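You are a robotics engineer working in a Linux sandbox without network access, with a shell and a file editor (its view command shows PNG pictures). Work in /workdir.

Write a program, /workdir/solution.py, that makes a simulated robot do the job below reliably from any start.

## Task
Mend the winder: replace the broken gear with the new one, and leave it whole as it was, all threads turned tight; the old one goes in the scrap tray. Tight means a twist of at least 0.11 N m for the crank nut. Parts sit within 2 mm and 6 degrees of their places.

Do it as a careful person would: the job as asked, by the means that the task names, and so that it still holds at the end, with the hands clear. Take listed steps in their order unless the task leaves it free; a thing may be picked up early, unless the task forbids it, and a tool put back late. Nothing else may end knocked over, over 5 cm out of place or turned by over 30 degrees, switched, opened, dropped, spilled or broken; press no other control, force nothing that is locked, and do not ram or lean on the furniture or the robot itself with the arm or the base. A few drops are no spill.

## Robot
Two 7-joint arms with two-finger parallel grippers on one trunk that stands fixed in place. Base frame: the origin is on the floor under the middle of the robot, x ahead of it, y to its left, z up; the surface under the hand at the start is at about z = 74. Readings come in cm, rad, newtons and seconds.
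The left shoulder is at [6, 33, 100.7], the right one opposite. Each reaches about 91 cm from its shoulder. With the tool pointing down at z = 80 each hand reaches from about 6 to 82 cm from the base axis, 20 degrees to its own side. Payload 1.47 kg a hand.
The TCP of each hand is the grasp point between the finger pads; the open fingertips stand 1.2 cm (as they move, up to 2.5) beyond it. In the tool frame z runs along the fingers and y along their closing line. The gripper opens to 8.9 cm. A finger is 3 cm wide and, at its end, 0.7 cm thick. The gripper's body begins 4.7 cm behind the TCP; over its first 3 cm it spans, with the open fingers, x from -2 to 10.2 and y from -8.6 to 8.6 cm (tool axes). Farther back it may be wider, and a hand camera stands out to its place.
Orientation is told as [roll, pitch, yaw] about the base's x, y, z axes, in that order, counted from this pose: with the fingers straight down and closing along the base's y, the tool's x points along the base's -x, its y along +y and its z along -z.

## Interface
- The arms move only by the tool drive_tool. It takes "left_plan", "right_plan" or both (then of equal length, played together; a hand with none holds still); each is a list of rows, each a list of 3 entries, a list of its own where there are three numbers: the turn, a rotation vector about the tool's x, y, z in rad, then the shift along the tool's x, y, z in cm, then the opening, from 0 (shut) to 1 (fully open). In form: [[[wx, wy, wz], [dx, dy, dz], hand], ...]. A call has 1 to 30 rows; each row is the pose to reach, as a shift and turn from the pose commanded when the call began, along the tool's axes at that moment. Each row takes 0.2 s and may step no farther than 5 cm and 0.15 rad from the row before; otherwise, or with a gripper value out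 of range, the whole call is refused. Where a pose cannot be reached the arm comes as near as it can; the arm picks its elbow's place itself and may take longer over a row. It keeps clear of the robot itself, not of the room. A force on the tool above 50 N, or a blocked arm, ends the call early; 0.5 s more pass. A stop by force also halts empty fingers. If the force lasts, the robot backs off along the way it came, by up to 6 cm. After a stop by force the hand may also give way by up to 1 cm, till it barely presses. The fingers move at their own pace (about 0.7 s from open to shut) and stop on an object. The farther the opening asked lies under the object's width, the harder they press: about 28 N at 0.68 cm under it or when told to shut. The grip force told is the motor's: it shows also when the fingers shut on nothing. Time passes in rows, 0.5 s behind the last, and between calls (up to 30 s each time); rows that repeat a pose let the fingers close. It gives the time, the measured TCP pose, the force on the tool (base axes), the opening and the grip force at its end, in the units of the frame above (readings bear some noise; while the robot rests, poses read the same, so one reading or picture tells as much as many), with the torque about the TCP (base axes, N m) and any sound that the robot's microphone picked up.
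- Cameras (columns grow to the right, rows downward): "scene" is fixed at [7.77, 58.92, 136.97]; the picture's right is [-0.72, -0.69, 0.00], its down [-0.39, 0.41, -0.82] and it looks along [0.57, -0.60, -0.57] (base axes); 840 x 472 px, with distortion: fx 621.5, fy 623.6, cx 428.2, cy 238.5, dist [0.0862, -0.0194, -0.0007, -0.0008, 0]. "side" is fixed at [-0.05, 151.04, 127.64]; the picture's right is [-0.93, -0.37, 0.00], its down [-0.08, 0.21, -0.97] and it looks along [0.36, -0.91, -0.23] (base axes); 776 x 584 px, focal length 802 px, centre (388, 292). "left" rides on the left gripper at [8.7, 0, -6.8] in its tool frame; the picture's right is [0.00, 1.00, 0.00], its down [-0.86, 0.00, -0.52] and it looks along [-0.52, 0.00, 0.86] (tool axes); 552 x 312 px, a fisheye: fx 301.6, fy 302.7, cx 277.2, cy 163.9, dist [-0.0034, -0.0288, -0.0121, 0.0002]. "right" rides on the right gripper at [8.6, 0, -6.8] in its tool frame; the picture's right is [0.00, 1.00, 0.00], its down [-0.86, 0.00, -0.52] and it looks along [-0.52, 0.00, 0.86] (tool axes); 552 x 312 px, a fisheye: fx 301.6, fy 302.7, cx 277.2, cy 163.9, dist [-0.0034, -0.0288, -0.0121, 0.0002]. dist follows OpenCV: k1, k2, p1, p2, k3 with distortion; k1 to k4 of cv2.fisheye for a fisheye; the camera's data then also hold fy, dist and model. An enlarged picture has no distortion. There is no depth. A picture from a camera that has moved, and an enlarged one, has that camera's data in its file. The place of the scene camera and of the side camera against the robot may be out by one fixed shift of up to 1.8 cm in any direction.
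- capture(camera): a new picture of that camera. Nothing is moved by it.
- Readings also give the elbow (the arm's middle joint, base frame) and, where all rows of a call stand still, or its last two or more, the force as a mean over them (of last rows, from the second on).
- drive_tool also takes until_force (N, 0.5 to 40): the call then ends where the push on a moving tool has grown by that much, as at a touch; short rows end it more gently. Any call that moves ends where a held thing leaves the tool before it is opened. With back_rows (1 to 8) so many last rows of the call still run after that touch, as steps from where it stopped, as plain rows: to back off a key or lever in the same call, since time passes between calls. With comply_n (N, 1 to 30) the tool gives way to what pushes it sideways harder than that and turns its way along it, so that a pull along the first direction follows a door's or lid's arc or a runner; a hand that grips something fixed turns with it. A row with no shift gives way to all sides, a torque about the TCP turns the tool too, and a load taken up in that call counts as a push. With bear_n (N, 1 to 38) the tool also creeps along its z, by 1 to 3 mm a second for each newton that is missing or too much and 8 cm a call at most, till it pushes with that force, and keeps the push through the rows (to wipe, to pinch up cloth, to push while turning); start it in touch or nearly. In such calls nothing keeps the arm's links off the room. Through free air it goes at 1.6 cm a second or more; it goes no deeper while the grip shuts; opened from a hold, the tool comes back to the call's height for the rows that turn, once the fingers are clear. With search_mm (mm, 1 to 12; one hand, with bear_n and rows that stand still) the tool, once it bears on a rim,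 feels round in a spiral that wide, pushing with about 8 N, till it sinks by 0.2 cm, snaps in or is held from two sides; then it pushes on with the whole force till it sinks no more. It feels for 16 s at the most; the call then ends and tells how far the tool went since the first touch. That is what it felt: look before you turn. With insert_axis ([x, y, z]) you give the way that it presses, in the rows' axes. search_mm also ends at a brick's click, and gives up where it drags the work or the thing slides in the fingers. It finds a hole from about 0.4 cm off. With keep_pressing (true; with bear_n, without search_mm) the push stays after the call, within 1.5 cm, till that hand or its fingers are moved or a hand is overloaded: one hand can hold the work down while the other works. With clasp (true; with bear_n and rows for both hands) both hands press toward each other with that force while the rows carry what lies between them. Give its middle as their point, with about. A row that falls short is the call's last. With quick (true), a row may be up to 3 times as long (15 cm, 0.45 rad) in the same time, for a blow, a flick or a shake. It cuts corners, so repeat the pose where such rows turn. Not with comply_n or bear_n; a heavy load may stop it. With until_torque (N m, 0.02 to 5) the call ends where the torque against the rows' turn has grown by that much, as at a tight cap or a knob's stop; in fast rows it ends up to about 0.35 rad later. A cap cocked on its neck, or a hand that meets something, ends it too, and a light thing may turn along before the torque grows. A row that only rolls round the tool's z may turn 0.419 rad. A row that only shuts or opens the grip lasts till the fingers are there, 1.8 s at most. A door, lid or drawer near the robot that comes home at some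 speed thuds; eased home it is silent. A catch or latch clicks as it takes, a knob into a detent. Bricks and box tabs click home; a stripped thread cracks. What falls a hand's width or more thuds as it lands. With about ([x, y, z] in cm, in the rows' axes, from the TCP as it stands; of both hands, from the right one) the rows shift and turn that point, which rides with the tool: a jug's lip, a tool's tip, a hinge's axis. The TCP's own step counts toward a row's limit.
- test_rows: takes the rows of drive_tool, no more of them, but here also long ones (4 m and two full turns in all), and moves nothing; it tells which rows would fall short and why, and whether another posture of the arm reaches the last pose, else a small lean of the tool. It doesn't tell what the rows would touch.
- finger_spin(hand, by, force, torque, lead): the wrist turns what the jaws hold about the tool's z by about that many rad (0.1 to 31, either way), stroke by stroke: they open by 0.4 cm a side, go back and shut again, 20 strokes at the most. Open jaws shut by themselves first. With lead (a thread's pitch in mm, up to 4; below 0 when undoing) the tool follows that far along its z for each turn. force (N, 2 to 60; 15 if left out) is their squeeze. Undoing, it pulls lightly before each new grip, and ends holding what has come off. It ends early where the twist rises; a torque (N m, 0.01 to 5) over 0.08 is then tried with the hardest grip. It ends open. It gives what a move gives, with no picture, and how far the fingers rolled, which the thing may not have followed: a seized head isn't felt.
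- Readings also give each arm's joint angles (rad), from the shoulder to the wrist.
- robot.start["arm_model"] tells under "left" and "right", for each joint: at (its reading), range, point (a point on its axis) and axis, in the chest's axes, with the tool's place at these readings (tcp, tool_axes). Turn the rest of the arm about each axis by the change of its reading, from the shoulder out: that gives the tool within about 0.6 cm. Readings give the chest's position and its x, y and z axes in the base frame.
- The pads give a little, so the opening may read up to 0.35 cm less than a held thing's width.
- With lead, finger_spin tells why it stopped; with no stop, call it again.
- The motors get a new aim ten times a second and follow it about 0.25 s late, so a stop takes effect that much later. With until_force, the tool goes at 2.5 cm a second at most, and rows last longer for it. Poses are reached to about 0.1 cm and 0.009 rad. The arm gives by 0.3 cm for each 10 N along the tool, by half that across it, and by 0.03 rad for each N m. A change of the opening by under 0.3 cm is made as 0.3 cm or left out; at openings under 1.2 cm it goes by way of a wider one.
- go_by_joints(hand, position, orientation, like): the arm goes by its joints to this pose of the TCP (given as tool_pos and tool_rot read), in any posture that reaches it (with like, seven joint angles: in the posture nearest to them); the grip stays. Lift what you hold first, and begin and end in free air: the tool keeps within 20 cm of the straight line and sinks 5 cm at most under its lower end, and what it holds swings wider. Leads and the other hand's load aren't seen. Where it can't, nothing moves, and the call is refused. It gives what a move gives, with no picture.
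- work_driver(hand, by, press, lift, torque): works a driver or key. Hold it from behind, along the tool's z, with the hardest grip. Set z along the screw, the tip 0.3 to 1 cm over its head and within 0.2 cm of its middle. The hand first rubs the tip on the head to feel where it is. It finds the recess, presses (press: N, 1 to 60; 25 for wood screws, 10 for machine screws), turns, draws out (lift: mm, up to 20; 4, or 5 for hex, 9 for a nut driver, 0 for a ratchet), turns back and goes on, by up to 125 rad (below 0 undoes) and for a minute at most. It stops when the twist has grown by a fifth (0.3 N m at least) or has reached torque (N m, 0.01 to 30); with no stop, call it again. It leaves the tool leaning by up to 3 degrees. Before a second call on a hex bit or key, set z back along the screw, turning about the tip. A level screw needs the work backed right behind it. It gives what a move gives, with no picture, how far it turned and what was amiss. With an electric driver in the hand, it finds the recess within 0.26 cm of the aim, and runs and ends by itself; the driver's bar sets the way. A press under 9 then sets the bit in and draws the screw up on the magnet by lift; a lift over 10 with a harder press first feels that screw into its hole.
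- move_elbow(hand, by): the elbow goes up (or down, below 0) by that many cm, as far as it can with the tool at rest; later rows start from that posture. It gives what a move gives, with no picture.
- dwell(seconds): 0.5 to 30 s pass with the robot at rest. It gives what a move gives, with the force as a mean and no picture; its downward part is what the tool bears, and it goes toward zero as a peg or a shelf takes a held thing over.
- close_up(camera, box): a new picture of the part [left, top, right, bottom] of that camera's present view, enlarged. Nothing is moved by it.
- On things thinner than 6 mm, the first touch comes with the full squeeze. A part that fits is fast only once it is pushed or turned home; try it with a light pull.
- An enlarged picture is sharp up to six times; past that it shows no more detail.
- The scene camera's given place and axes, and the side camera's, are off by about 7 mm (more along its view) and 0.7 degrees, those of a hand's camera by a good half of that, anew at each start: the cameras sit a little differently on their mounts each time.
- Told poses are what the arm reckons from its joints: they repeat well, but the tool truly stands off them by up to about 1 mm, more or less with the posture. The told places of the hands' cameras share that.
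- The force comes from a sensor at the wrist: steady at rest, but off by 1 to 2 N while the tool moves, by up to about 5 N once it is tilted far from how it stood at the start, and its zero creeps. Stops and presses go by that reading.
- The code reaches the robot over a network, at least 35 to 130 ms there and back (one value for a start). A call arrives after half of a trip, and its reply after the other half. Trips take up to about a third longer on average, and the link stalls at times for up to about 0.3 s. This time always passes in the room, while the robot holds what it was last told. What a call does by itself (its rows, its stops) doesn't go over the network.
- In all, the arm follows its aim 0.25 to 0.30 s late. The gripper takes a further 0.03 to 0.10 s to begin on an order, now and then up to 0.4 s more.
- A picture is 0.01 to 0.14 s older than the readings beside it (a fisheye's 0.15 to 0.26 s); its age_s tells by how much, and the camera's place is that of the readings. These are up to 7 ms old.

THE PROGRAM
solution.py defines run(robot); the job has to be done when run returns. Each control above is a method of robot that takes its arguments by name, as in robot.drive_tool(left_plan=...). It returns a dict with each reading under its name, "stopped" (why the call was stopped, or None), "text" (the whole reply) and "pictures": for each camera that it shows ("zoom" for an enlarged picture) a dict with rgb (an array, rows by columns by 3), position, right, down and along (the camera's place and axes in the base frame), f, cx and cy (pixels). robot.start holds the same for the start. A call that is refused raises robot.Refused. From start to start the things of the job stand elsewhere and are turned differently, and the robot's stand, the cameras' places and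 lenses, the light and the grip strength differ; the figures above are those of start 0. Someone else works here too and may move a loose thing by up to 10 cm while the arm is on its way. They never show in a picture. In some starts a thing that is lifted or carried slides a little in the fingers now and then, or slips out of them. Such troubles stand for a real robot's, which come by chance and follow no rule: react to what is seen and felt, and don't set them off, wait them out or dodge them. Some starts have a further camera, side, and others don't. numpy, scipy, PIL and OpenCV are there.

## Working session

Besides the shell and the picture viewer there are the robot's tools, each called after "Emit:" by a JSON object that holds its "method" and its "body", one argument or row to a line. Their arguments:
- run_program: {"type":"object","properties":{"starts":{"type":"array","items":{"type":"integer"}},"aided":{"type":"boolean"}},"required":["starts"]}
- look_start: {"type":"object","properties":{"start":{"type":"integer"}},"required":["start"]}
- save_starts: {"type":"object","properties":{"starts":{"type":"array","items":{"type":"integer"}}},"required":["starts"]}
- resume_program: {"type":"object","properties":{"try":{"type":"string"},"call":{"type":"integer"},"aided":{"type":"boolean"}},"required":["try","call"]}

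Start 0 reads:
t: 0.0
left_tool_pos: [45.63, 37.4, 106.65]
left_tool_rot: [-0.002, -0.002, 0.002]
left_ft_force: [0.0, 0.0, 0.0]
left_torque: [0.0, 0.0, 0.0]
left_opening: 8.88
left_grasp_force: 0.1
left_joint angles: [-1.108, -0.431, 0.808, 2.026, 0.312, 1.428, 2.749]
left_elbow: [5.4, 23.31, 128.81]
right_tool_pos: [45.85, -6.4, 101.56]
right_tool_rot: [0.0, -0.002, 0.002]
right_ft_force: [0.0, 0.0, 0.0]
right_torque: [0.0, 0.0, 0.0]
right_opening: 8.88
right_grasp_force: 0.1
right_joint angles: [0.503, 0.003, 0.086, 1.895, -0.002, 1.241, -2.553]
right_elbow: [10.5, -30.01, 130.01]
chest position: [0.01, -0.01, 100.67]
chest axes: [[1.0, 0.0004, 0.0], [-0.0004, 1.0, 0.0], [0.0, 0.0, 1.0]]
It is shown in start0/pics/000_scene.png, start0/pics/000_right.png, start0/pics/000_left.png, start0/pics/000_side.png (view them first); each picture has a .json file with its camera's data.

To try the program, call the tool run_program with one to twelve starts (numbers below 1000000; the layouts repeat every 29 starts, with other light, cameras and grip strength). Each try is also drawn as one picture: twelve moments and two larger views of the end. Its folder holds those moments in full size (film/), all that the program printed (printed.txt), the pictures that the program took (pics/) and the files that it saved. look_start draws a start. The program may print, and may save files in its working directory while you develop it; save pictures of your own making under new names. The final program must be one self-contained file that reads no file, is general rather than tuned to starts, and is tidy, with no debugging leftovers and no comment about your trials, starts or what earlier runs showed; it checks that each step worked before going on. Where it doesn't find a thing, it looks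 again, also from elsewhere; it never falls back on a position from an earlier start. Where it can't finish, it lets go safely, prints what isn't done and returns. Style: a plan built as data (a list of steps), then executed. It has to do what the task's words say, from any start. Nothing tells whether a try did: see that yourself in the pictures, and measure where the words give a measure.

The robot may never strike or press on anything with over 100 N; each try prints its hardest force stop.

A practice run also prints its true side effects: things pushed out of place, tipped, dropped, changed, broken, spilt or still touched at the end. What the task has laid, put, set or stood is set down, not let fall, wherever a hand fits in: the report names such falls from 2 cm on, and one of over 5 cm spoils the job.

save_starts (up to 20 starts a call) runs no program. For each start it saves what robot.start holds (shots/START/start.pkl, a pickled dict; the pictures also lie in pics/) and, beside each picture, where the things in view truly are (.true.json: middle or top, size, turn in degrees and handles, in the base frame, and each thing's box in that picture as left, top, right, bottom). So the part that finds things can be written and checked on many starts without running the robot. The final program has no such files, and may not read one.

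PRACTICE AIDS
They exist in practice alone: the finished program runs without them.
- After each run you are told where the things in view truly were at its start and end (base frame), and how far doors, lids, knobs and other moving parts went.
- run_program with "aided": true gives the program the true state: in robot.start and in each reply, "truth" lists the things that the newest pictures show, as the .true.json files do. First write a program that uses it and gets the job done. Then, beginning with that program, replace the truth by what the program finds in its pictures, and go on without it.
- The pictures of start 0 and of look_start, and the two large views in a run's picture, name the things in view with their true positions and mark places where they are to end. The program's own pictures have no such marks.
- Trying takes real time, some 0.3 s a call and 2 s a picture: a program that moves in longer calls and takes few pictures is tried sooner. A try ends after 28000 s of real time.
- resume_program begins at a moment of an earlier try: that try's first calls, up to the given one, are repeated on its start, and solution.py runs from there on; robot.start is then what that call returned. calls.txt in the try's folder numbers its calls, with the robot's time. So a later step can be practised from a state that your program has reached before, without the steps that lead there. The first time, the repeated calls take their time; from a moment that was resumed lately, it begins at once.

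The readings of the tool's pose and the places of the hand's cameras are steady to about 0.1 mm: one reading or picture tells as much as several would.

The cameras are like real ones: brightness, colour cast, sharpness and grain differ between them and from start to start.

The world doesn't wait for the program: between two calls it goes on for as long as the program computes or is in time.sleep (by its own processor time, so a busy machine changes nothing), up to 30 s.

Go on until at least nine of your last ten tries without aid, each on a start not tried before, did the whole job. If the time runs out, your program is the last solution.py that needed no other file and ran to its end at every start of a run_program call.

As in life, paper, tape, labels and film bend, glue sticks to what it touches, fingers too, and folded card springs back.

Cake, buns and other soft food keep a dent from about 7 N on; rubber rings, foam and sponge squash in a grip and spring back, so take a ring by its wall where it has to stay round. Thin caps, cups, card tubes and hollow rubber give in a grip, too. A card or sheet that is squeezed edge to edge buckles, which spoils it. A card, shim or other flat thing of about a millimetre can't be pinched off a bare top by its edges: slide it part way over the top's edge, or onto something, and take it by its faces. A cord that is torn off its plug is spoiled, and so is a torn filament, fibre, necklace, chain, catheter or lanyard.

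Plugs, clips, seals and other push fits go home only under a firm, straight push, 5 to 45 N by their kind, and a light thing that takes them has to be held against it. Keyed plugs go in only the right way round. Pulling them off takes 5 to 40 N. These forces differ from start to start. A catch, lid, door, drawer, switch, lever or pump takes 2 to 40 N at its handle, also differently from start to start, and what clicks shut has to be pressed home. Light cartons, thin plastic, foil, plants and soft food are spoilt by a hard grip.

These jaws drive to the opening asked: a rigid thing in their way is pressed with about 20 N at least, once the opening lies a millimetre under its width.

```bash
cd /workdir; ls -laR . | head -60; cat start0/pics/*.json; nproc; free -g; python3 -V
```

```text
.:
total 16
drwxr-xr-x  4 agent agent 4096 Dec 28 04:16 .
drwxr-xr-x 22 root  root  4096 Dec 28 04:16 ..
drwxr-xr-x  2 agent agent 4096 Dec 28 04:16 pics
drwxr-xr-x  3 agent agent 4096 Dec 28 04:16 start0

./pics:
total 8
drwxr-xr-x 2 agent agent 4096 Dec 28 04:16 .
drwxr-xr-x 4 agent agent 4096 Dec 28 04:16 ..

./start0:
total 12
drwxr-xr-x 3 agent agent 4096 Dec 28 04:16 .
drwxr-xr-x 4 agent agent 4096 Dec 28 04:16 ..
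drwxr-xr-x 2 agent agent 4096 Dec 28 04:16 pics

./start0/pics:
total 1632
drwxr-xr-x 2 agent agent   4096 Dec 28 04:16 .
drwxr-xr-x 3 agent agent   4096 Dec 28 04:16 ..
-rw-r--r-- 1 agent agent    270 Jan  1  1970 000_left.json
-rw-r--r-- 1 agent agent 219769 Jan  1  1970 000_left.png
-rw-r--r-- 1 agent agent    271 Jan  1  1970 000_right.json
-rw-r--r-- 1 agent agent 240646 Jan  1  1970 000_right.png
-rw-r--r-- 1 agent agent    273 Jan  1  1970 000_scene.json
-rw-r--r-- 1 agent agent 627010 Jan  1  1970 000_scene.png
-rw-r--r-- 1 agent agent    198 Jan  1  1970 000_side.json
-rw-r--r-- 1 agent agent 552182 Jan  1  1970 000_side.png
{"position": [37.03, 37.38, 113.4], "right": [-0.0013, 1.0, -0.0013], "down": [0.855, 0.0018, 0.5186], "along": [0.5186, -0.0003, -0.855], "f": 301.6, "cx": 277.2, "cy": 163.9, "fy": 302.7, "dist": [-0.0034, -0.0288, -0.0121, 0.0002], "model": "fisheye", "age_s": 0.196}{"position": [37.26, -6.5, 108.28], "right": [-0.0024, 1.0, -0.0002], "down": [0.8552, 0.0021, 0.5183], "along": [0.5183, 0.0011, -0.8552], "f": 301.6, "cx": 277.2, "cy": 163.9, "fy": 302.7, "dist": [-0.0034, -0.0288, -0.0121, 0.0002], "model": "fisheye", "age_s": 0.157}{"position": [7.77, 58.92, 136.97], "right": [-0.7216, -0.6923, 0.0], "down": [-0.3914, 0.408, -0.8248], "along": [0.571, -0.5952, -0.5654], "f": 621.5, "cx": 428.2, "cy": 238.5, "fy": 623.6, "dist": [0.0862, -0.0194, -0.0007, -0.0008, 0], "model": "radial", "age_s": 0.03}{"position": [-0.05, 151.04, 127.64], "right": [-0.9302, -0.3671, 0.0], "down": [-0.0834, 0.2113, -0.9738], "along": [0.3575, -0.9058, -0.2272], "f": 802.3, "cx": 388.0, "cy": 292.0, "age_s": 0.015}2
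               total        used        free      shared  buff/cache   available
Mem:               3           0           3           0           0           3
Swap:              0           0           0
Python 3.13.15
```

View /workdir/start0/pics/000_scene.png

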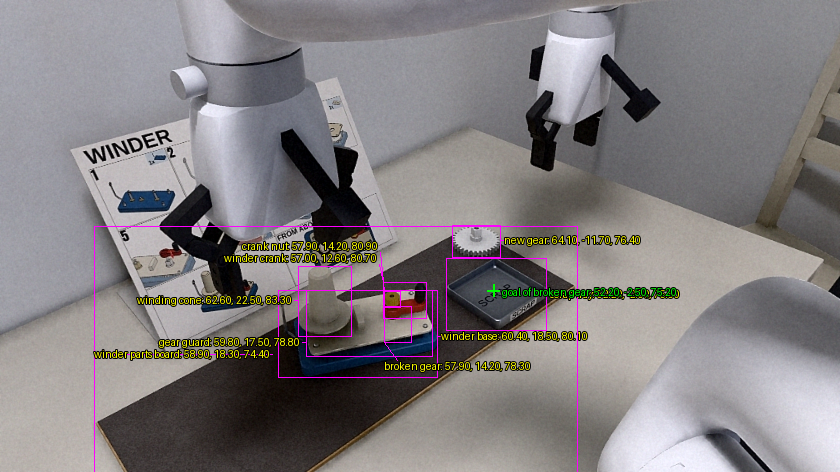

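View /workdir/start0/pics/000_right.png

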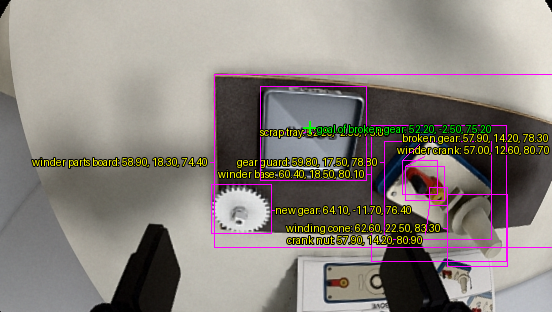

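View /workdir/start0/pics/000_left.png

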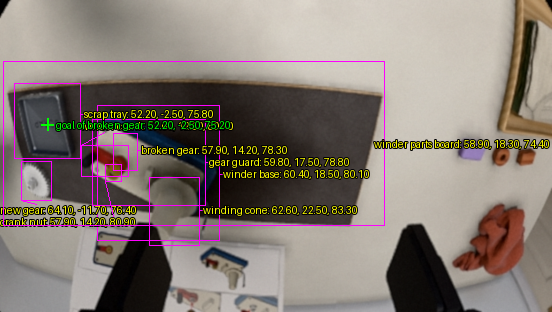

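View /workdir/start0/pics/000_side.png

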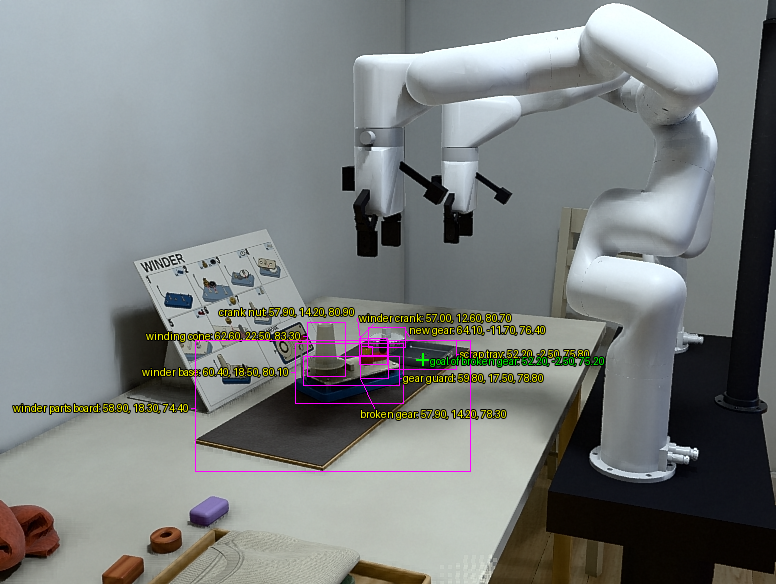

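Emit:
{"method": "save_starts", "body": {
  "starts": [0,1,2,3,4,5,6,7,8,9,10,11,12,13,14,15,16,17,18,19]
}}

```text
shots/0: start.pkl, pics/000_scene.true.json, pics/000_right.true.json, pics/000_left.true.json, pics/000_side.true.json
shots/1: start.pkl, pics/000_scene.true.json, pics/000_right.true.json, pics/000_left.true.json, pics/000_side.true.json
shots/2: start.pkl, pics/000_scene.true.json, pics/000_right.true.json, pics/000_left.true.json, pics/000_side.true.json
shots/3: start.pkl, pics/000_scene.true.json, pics/000_right.true.json, pics/000_left.true.json, pics/000_side.true.json
shots/4: start.pkl, pics/000_scene.true.json, pics/000_right.true.json, pics/000_left.true.json, pics/000_side.true.json
shots/5: start.pkl, pics/000_scene.true.json, pics/000_right.true.json, pics/000_left.true.json, pics/000_side.true.json
shots/6: start.pkl, pics/000_scene.true.json, pics/000_right.true.json, pics/000_left.true.json, pics/000_side.true.json
shots/7: start.pkl, pics/000_scene.true.json, pics/000_right.true.json, pics/000_left.true.json, pics/000_side.true.json
shots/8: start.pkl, pics/000_scene.true.json, pics/000_right.true.json, pics/000_left.true.json, pics/000_side.true.json
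shots/9: start.pkl, pics/000_scene.true.json, pics/000_right.true.json, pics/000_left.true.json, pics/000_side.true.json
shots/10: start.pkl, pics/000_scene.true.json, pics/000_right.true.json, pics/000_left.true.json, pics/000_side.true.json
shots/11: start.pkl, pics/000_scene.true.json, pics/000_right.true.json, pics/000_left.true.json, pics/000_side.true.json
shots/12: start.pkl, pics/000_scene.true.json, pics/000_right.true.json, pics/000_left.true.json, pics/000_side.true.json
shots/13: start.pkl, pics/000_scene.true.json, pics/000_right.true.json, pics/000_left.true.json, pics/000_side.true.json
shots/14: start.pkl, pics/000_scene.true.json, pics/000_right.true.json, pics/000_left.true.json, pics/000_side.true.json
shots/15: start.pkl, pics/000_scene.true.json, pics/000_right.true.json, pics/000_left.true.json, pics/000_side.true.json
shots/16: start.pkl, pics/000_scene.true.json, pics/000_right.true.json, pics/000_left.true.json, pics/000_side.true.json
shots/17: start.pkl, pics/000_scene.true.json, pics/000_right.true.json, pics/000_left.true.json, pics/000_side.true.json
shots/18: start.pkl, pics/000_scene.true.json, pics/000_right.true.json, pics/000_left.true.json, pics/000_side.true.json
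shots/19: start.pkl, pics/000_scene.true.json, pics/000_right.true.json, pics/000_left.true.json, pics/000_side.true.json
```

Emit:
{"method": "save_starts", "body": {
  "starts": [20,21,22,23,24,25,26,27,28]
}}

```text
shots/20: start.pkl, pics/000_scene.true.json, pics/000_right.true.json, pics/000_left.true.json, pics/000_side.true.json
shots/21: start.pkl, pics/000_scene.true.json, pics/000_right.true.json, pics/000_left.true.json, pics/000_side.true.json
shots/22: start.pkl, pics/000_scene.true.json, pics/000_right.true.json, pics/000_left.true.json, pics/000_side.true.json
shots/23: start.pkl, pics/000_scene.true.json, pics/000_right.true.json, pics/000_left.true.json, pics/000_side.true.json
shots/24: start.pkl, pics/000_scene.true.json, pics/000_right.true.json, pics/000_left.true.json, pics/000_side.true.json
shots/25: start.pkl, pics/000_scene.true.json, pics/000_right.true.json, pics/000_left.true.json, pics/000_side.true.json
shots/26: start.pkl, pics/000_scene.true.json, pics/000_right.true.json, pics/000_left.true.json, pics/000_side.true.json
shots/27: start.pkl, pics/000_scene.true.json, pics/000_right.true.json, pics/000_left.true.json, pics/000_side.true.json
shots/28: start.pkl, pics/000_scene.true.json, pics/000_right.true.json, pics/000_left.true.json, pics/000_side.true.json
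```

```bash
cd /workdir; ls shots/0 shots/0/pics; cat shots/0/pics/000_scene.true.json; echo; python3 -c "
import pickle
d=pickle.load(open('shots/0/start.pkl','rb'))
for k,v in d.items():
    if k=='pictures':
        for c,p in v.items(): print(c,{a:(b.shape if a=='rgb' else b) for a,b in p.items()})
    else: print(k,repr(v))
"; pip list 2>/dev/null
```

```text
shots/0:
pics
start.pkl

shots/0/pics:
000_left.json
000_left.png
000_left.true.json
000_right.json
000_right.png
000_right.true.json
000_scene.json
000_scene.png
000_scene.true.json
000_side.json
000_side.png
000_side.true.json
{"time_s": 0.0, "things": [{"name": "winder base", "centre": [60.4, 18.5, 80.1], "size": [20.6, 10.8, 10.6], "yaw": -119.0, "tilt": 0, "foot_top_z": [74.8, 85.4], "box": [278, 290, 437, 377]}, {"name": "new gear", "centre": [64.1, -11.7, 76.4], "size": [8.4, 8.4, 3.3], "yaw": -112.0, "tilt": 0, "foot_top_z": [74.8, 78.1], "box": [452, 225, 500, 257]}, {"name": "gear guard", "centre": [59.8, 17.5, 78.8], "size": [17.2, 9.6, 1.8], "yaw": -119.0, "tilt": 0, "foot_top_z": [77.9, 79.7], "box": [306, 290, 432, 356]}, {"name": "winder crank", "centre": [57.0, 12.6, 80.7], "size": [6.2, 2.8, 4.2], "yaw": -119.0, "tilt": 4, "foot_top_z": [78.4, 83.0], "box": [383, 282, 426, 318]}, {"name": "winding cone", "centre": [62.6, 22.5, 83.3], "size": [7.2, 7.2, 9.5], "yaw": -119.0, "tilt": 0, "foot_top_z": [78.6, 88.1], "box": [298, 266, 351, 336]}, {"name": "crank nut", "centre": [57.9, 14.2, 80.9], "size": [2.2, 2.2, 1.4], "yaw": -119.0, "tilt": 0, "foot_top_z": [80.2, 81.6], "box": [384, 291, 400, 307]}, {"name": "broken gear", "centre": [57.9, 14.2, 78.3], "size": [8.4, 8.4, 3.3], "yaw": -119.0, "tilt": 0, "foot_top_z": [76.7, 80.0], "box": [384, 306, 411, 342]}, {"name": "scrap tray", "top": [52.2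, -2.5, 75.2], "size": [10.8, 10.4], "yaw": -4.0}, {"name": "scrap tray", "centre": [52.2, -2.5, 75.8], "size": [11.6, 11.2, 2.0], "yaw": -94.0, "tilt": 0, "foot_top_z": [74.8, 76.8], "box": [446, 258, 546, 330]}, {"name": "winder parts board", "centre": [58.9, 18.3, 74.4], "size": [66.0, 24.0, 0.8], "yaw": -94.0, "tilt": 0, "foot_top_z": [74.0, 74.8], "box": [94, 226, 577, 482]}]}
stopped None
text 't: 0.0\nleft_tool_pos: [45.63, 37.4, 106.65]\nleft_tool_rot: [-0.002, -0.002, 0.002]\nleft_ft_force: [0.0, 0.0, 0.0]\nleft_torque: [0.0, 0.0, 0.0]\nleft_opening: 8.88\nleft_grasp_force: 0.1\nleft_joint angles: [-1.108, -0.431, 0.808, 2.026, 0.312, 1.428, 2.749]\nleft_elbow: [5.4, 23.31, 128.81]\nright_tool_pos: [45.85, -6.4, 101.56]\nright_tool_rot: [0.0, -0.002, 0.002]\nright_ft_force: [0.0, 0.0, 0.0]\nright_torque: [0.0, 0.0, 0.0]\nright_opening: 8.88\nright_grasp_force: 0.1\nright_joint angles: [0.503, 0.003, 0.086, 1.895, -0.002, 1.241, -2.553]\nright_elbow: [10.5, -30.01, 130.01]\nchest position: [0.01, -0.01, 100.67]\nchest axes: [[1.0, 0.0004, 0.0], [-0.0004, 1.0, 0.0], [0.0, 0.0, 1.0]]'
t 0.0
left_tool_pos [45.63, 37.4, 106.65]
left_tool_rot [-0.002, -0.002, 0.002]
left_ft_force [0.0, 0.0, 0.0]
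left_torque [0.0, 0.0, 0.0]
left_opening 8.88
left_grasp_force 0.1
left_joint angles [-1.108, -0.431, 0.808, 2.026, 0.312, 1.428, 2.749]
left_elbow [5.4, 23.31, 128.81]
right_tool_pos [45.85, -6.4, 101.56]
right_tool_rot [0.0, -0.002, 0.002]
right_ft_force [0.0, 0.0, 0.0]
right_torque [0.0, 0.0, 0.0]
right_opening 8.88
right_grasp_force 0.1
right_joint angles [0.503, 0.003, 0.086, 1.895, -0.002, 1.241, -2.553]
right_elbow [10.5, -30.01, 130.01]
chest position [0.01, -0.01, 100.67]
chest axes [[1.0, 0.0004, 0.0], [-0.0004, 1.0, 0.0], [0.0, 0.0, 1.0]]
scene {'position': array([  7.77,  58.92, 136.97]), 'right': array([-0.7216, -0.6923,  0.    ]), 'down': array([-0.3914,  0.408 , -0.8248]), 'along': array([ 0.571 , -0.5952, -0.5654]), 'f': 621.5, 'cx': 428.2, 'cy': 238.5, 'fy': 623.6, 'dist': array([ 0.0862, -0.0194, -0.0007, -0.0008,  0.    ]), 'model': 'radial', 'age_s': 0.03, 'rgb': (472, 840, 3)}
right {'position': array([ 37.26,  -6.5 , 108.28]), 'right': array([-2.4e-03,  1.0e+00, -2.0e-04]), 'down': array([0.8552, 0.0021, 0.5183]), 'along': array([ 0.5183,  0.0011, -0.8552]), 'f': 301.6, 'cx': 277.2, 'cy': 163.9, 'fy': 302.7, 'dist': array([-0.0034, -0.0288, -0.0121,  0.0002]), 'model': 'fisheye', 'age_s': 0.157, 'rgb': (312, 552, 3)}
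left {'position': array([ 37.03,  37.38, 113.4 ]), 'right': array([-0.0013,  1.    , -0.0013]), 'down': array([0.855 , 0.0018, 0.5186]), 'along': array([ 5.186e-01, -3.000e-04, -8.550e-01]), 'f': 301.6, 'cx': 277.2, 'cy': 163.9, 'fy': 302.7, 'dist': array([-0.0034, -0.0288, -0.0121,  0.0002]), 'model': 'fisheye', 'age_s': 0.196, 'rgb': (312, 552, 3)}
side {'position': array([-5.0000e-02,  1.5104e+02,  1.2764e+02]), 'right': array([-0.9302, -0.3671,  0.    ]), 'down': array([-0.0834,  0.2113, -0.9738]), 'along': array([ 0.3575, -0.9058, -0.2272]), 'f': 802.3, 'cx': 388.0, 'cy': 292.0, 'age_s': 0.015, 'rgb': (584, 776, 3)}
arm_model {'left': {'at': [-1.10776, -0.43127, 0.80774, 2.02685, 0.31154, 1.42855, 2.74872], 'range': [[-3.05433, 3.05433], [-2.02458, 2.05949], [-3.05433, 3.05433], [-0.05236, 3.15905], [-3.05433, 3.05433], [-1.65806, 3.10669], [-3.05433, 3.05433]], 'point': [[6.0, 33.0, 0.0], [6.0, 33.0, 0.0], [0.53, 22.04, 26.62], [5.4, 23.3, 28.13], [38.58, 34.5, 30.62], [38.58, 34.5, 30.62], [45.62, 37.4, 20.93]], 'axis': [[0.0, 0.0, -1.0], [-0.8947, 0.4467, 0.0], [0.1867, 0.374, -0.9085], [-0.3252, 0.8961, 0.3021], [-0.9145, -0.3793, 0.1407], [-0.3833, 0.9236, -0.0015], [-0.0016, 0.001, 1.0]], 'slides': [False, False, False, False, False, False, False], 'tcp': [45.64, 37.39, 5.95], 'tool_axes': [[-1.0, -0.0005, -0.0016], [-0.0005, 1.0, -0.001], [0.0016, -0.001, -1.0]]}, 'right': {'at': [0.503, 0.00401, 0.0857, 1.89578, -0.00105, 1.24075, -2.55411], 'range': [[-3.05433, 3.05433], [-2.02458, 2.05949], [-3.05433, 3.05433], [-0.05236, 3.15905], [-3.05433, 3.05433], [-1.65806, 3.10669], [-3.05433, 3.05433]], 'point': [[6.0, -33.0, 0.0], [6.0, -33.0, 0.0], [6.1, -32.94, 29.3], [10.47, -30.03, 29.28], [39.51, -10.64, 25.55], [39.51, -10.64, 25.55], [45.84, -6.42, 15.85]],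 'axis': [[0.0, 0.0, 1.0], [-0.4821, 0.8761, 0.0], [0.0035, 0.0019, 1.0], [-0.5552, 0.8317, 0.0003], [0.787, 0.5255, -0.3231], [-0.5555, 0.8315, -0.0007], [0.0013, 0.0, -1.0]], 'slides': [False, False, False, False, False, False, False], 'tcp': [45.86, -6.42, 0.87], 'tool_axes': [[-1.0, -0.0015, -0.0013], [-0.0015, 1.0, 0.0], [0.0013, 0.0, -1.0]]}}
```

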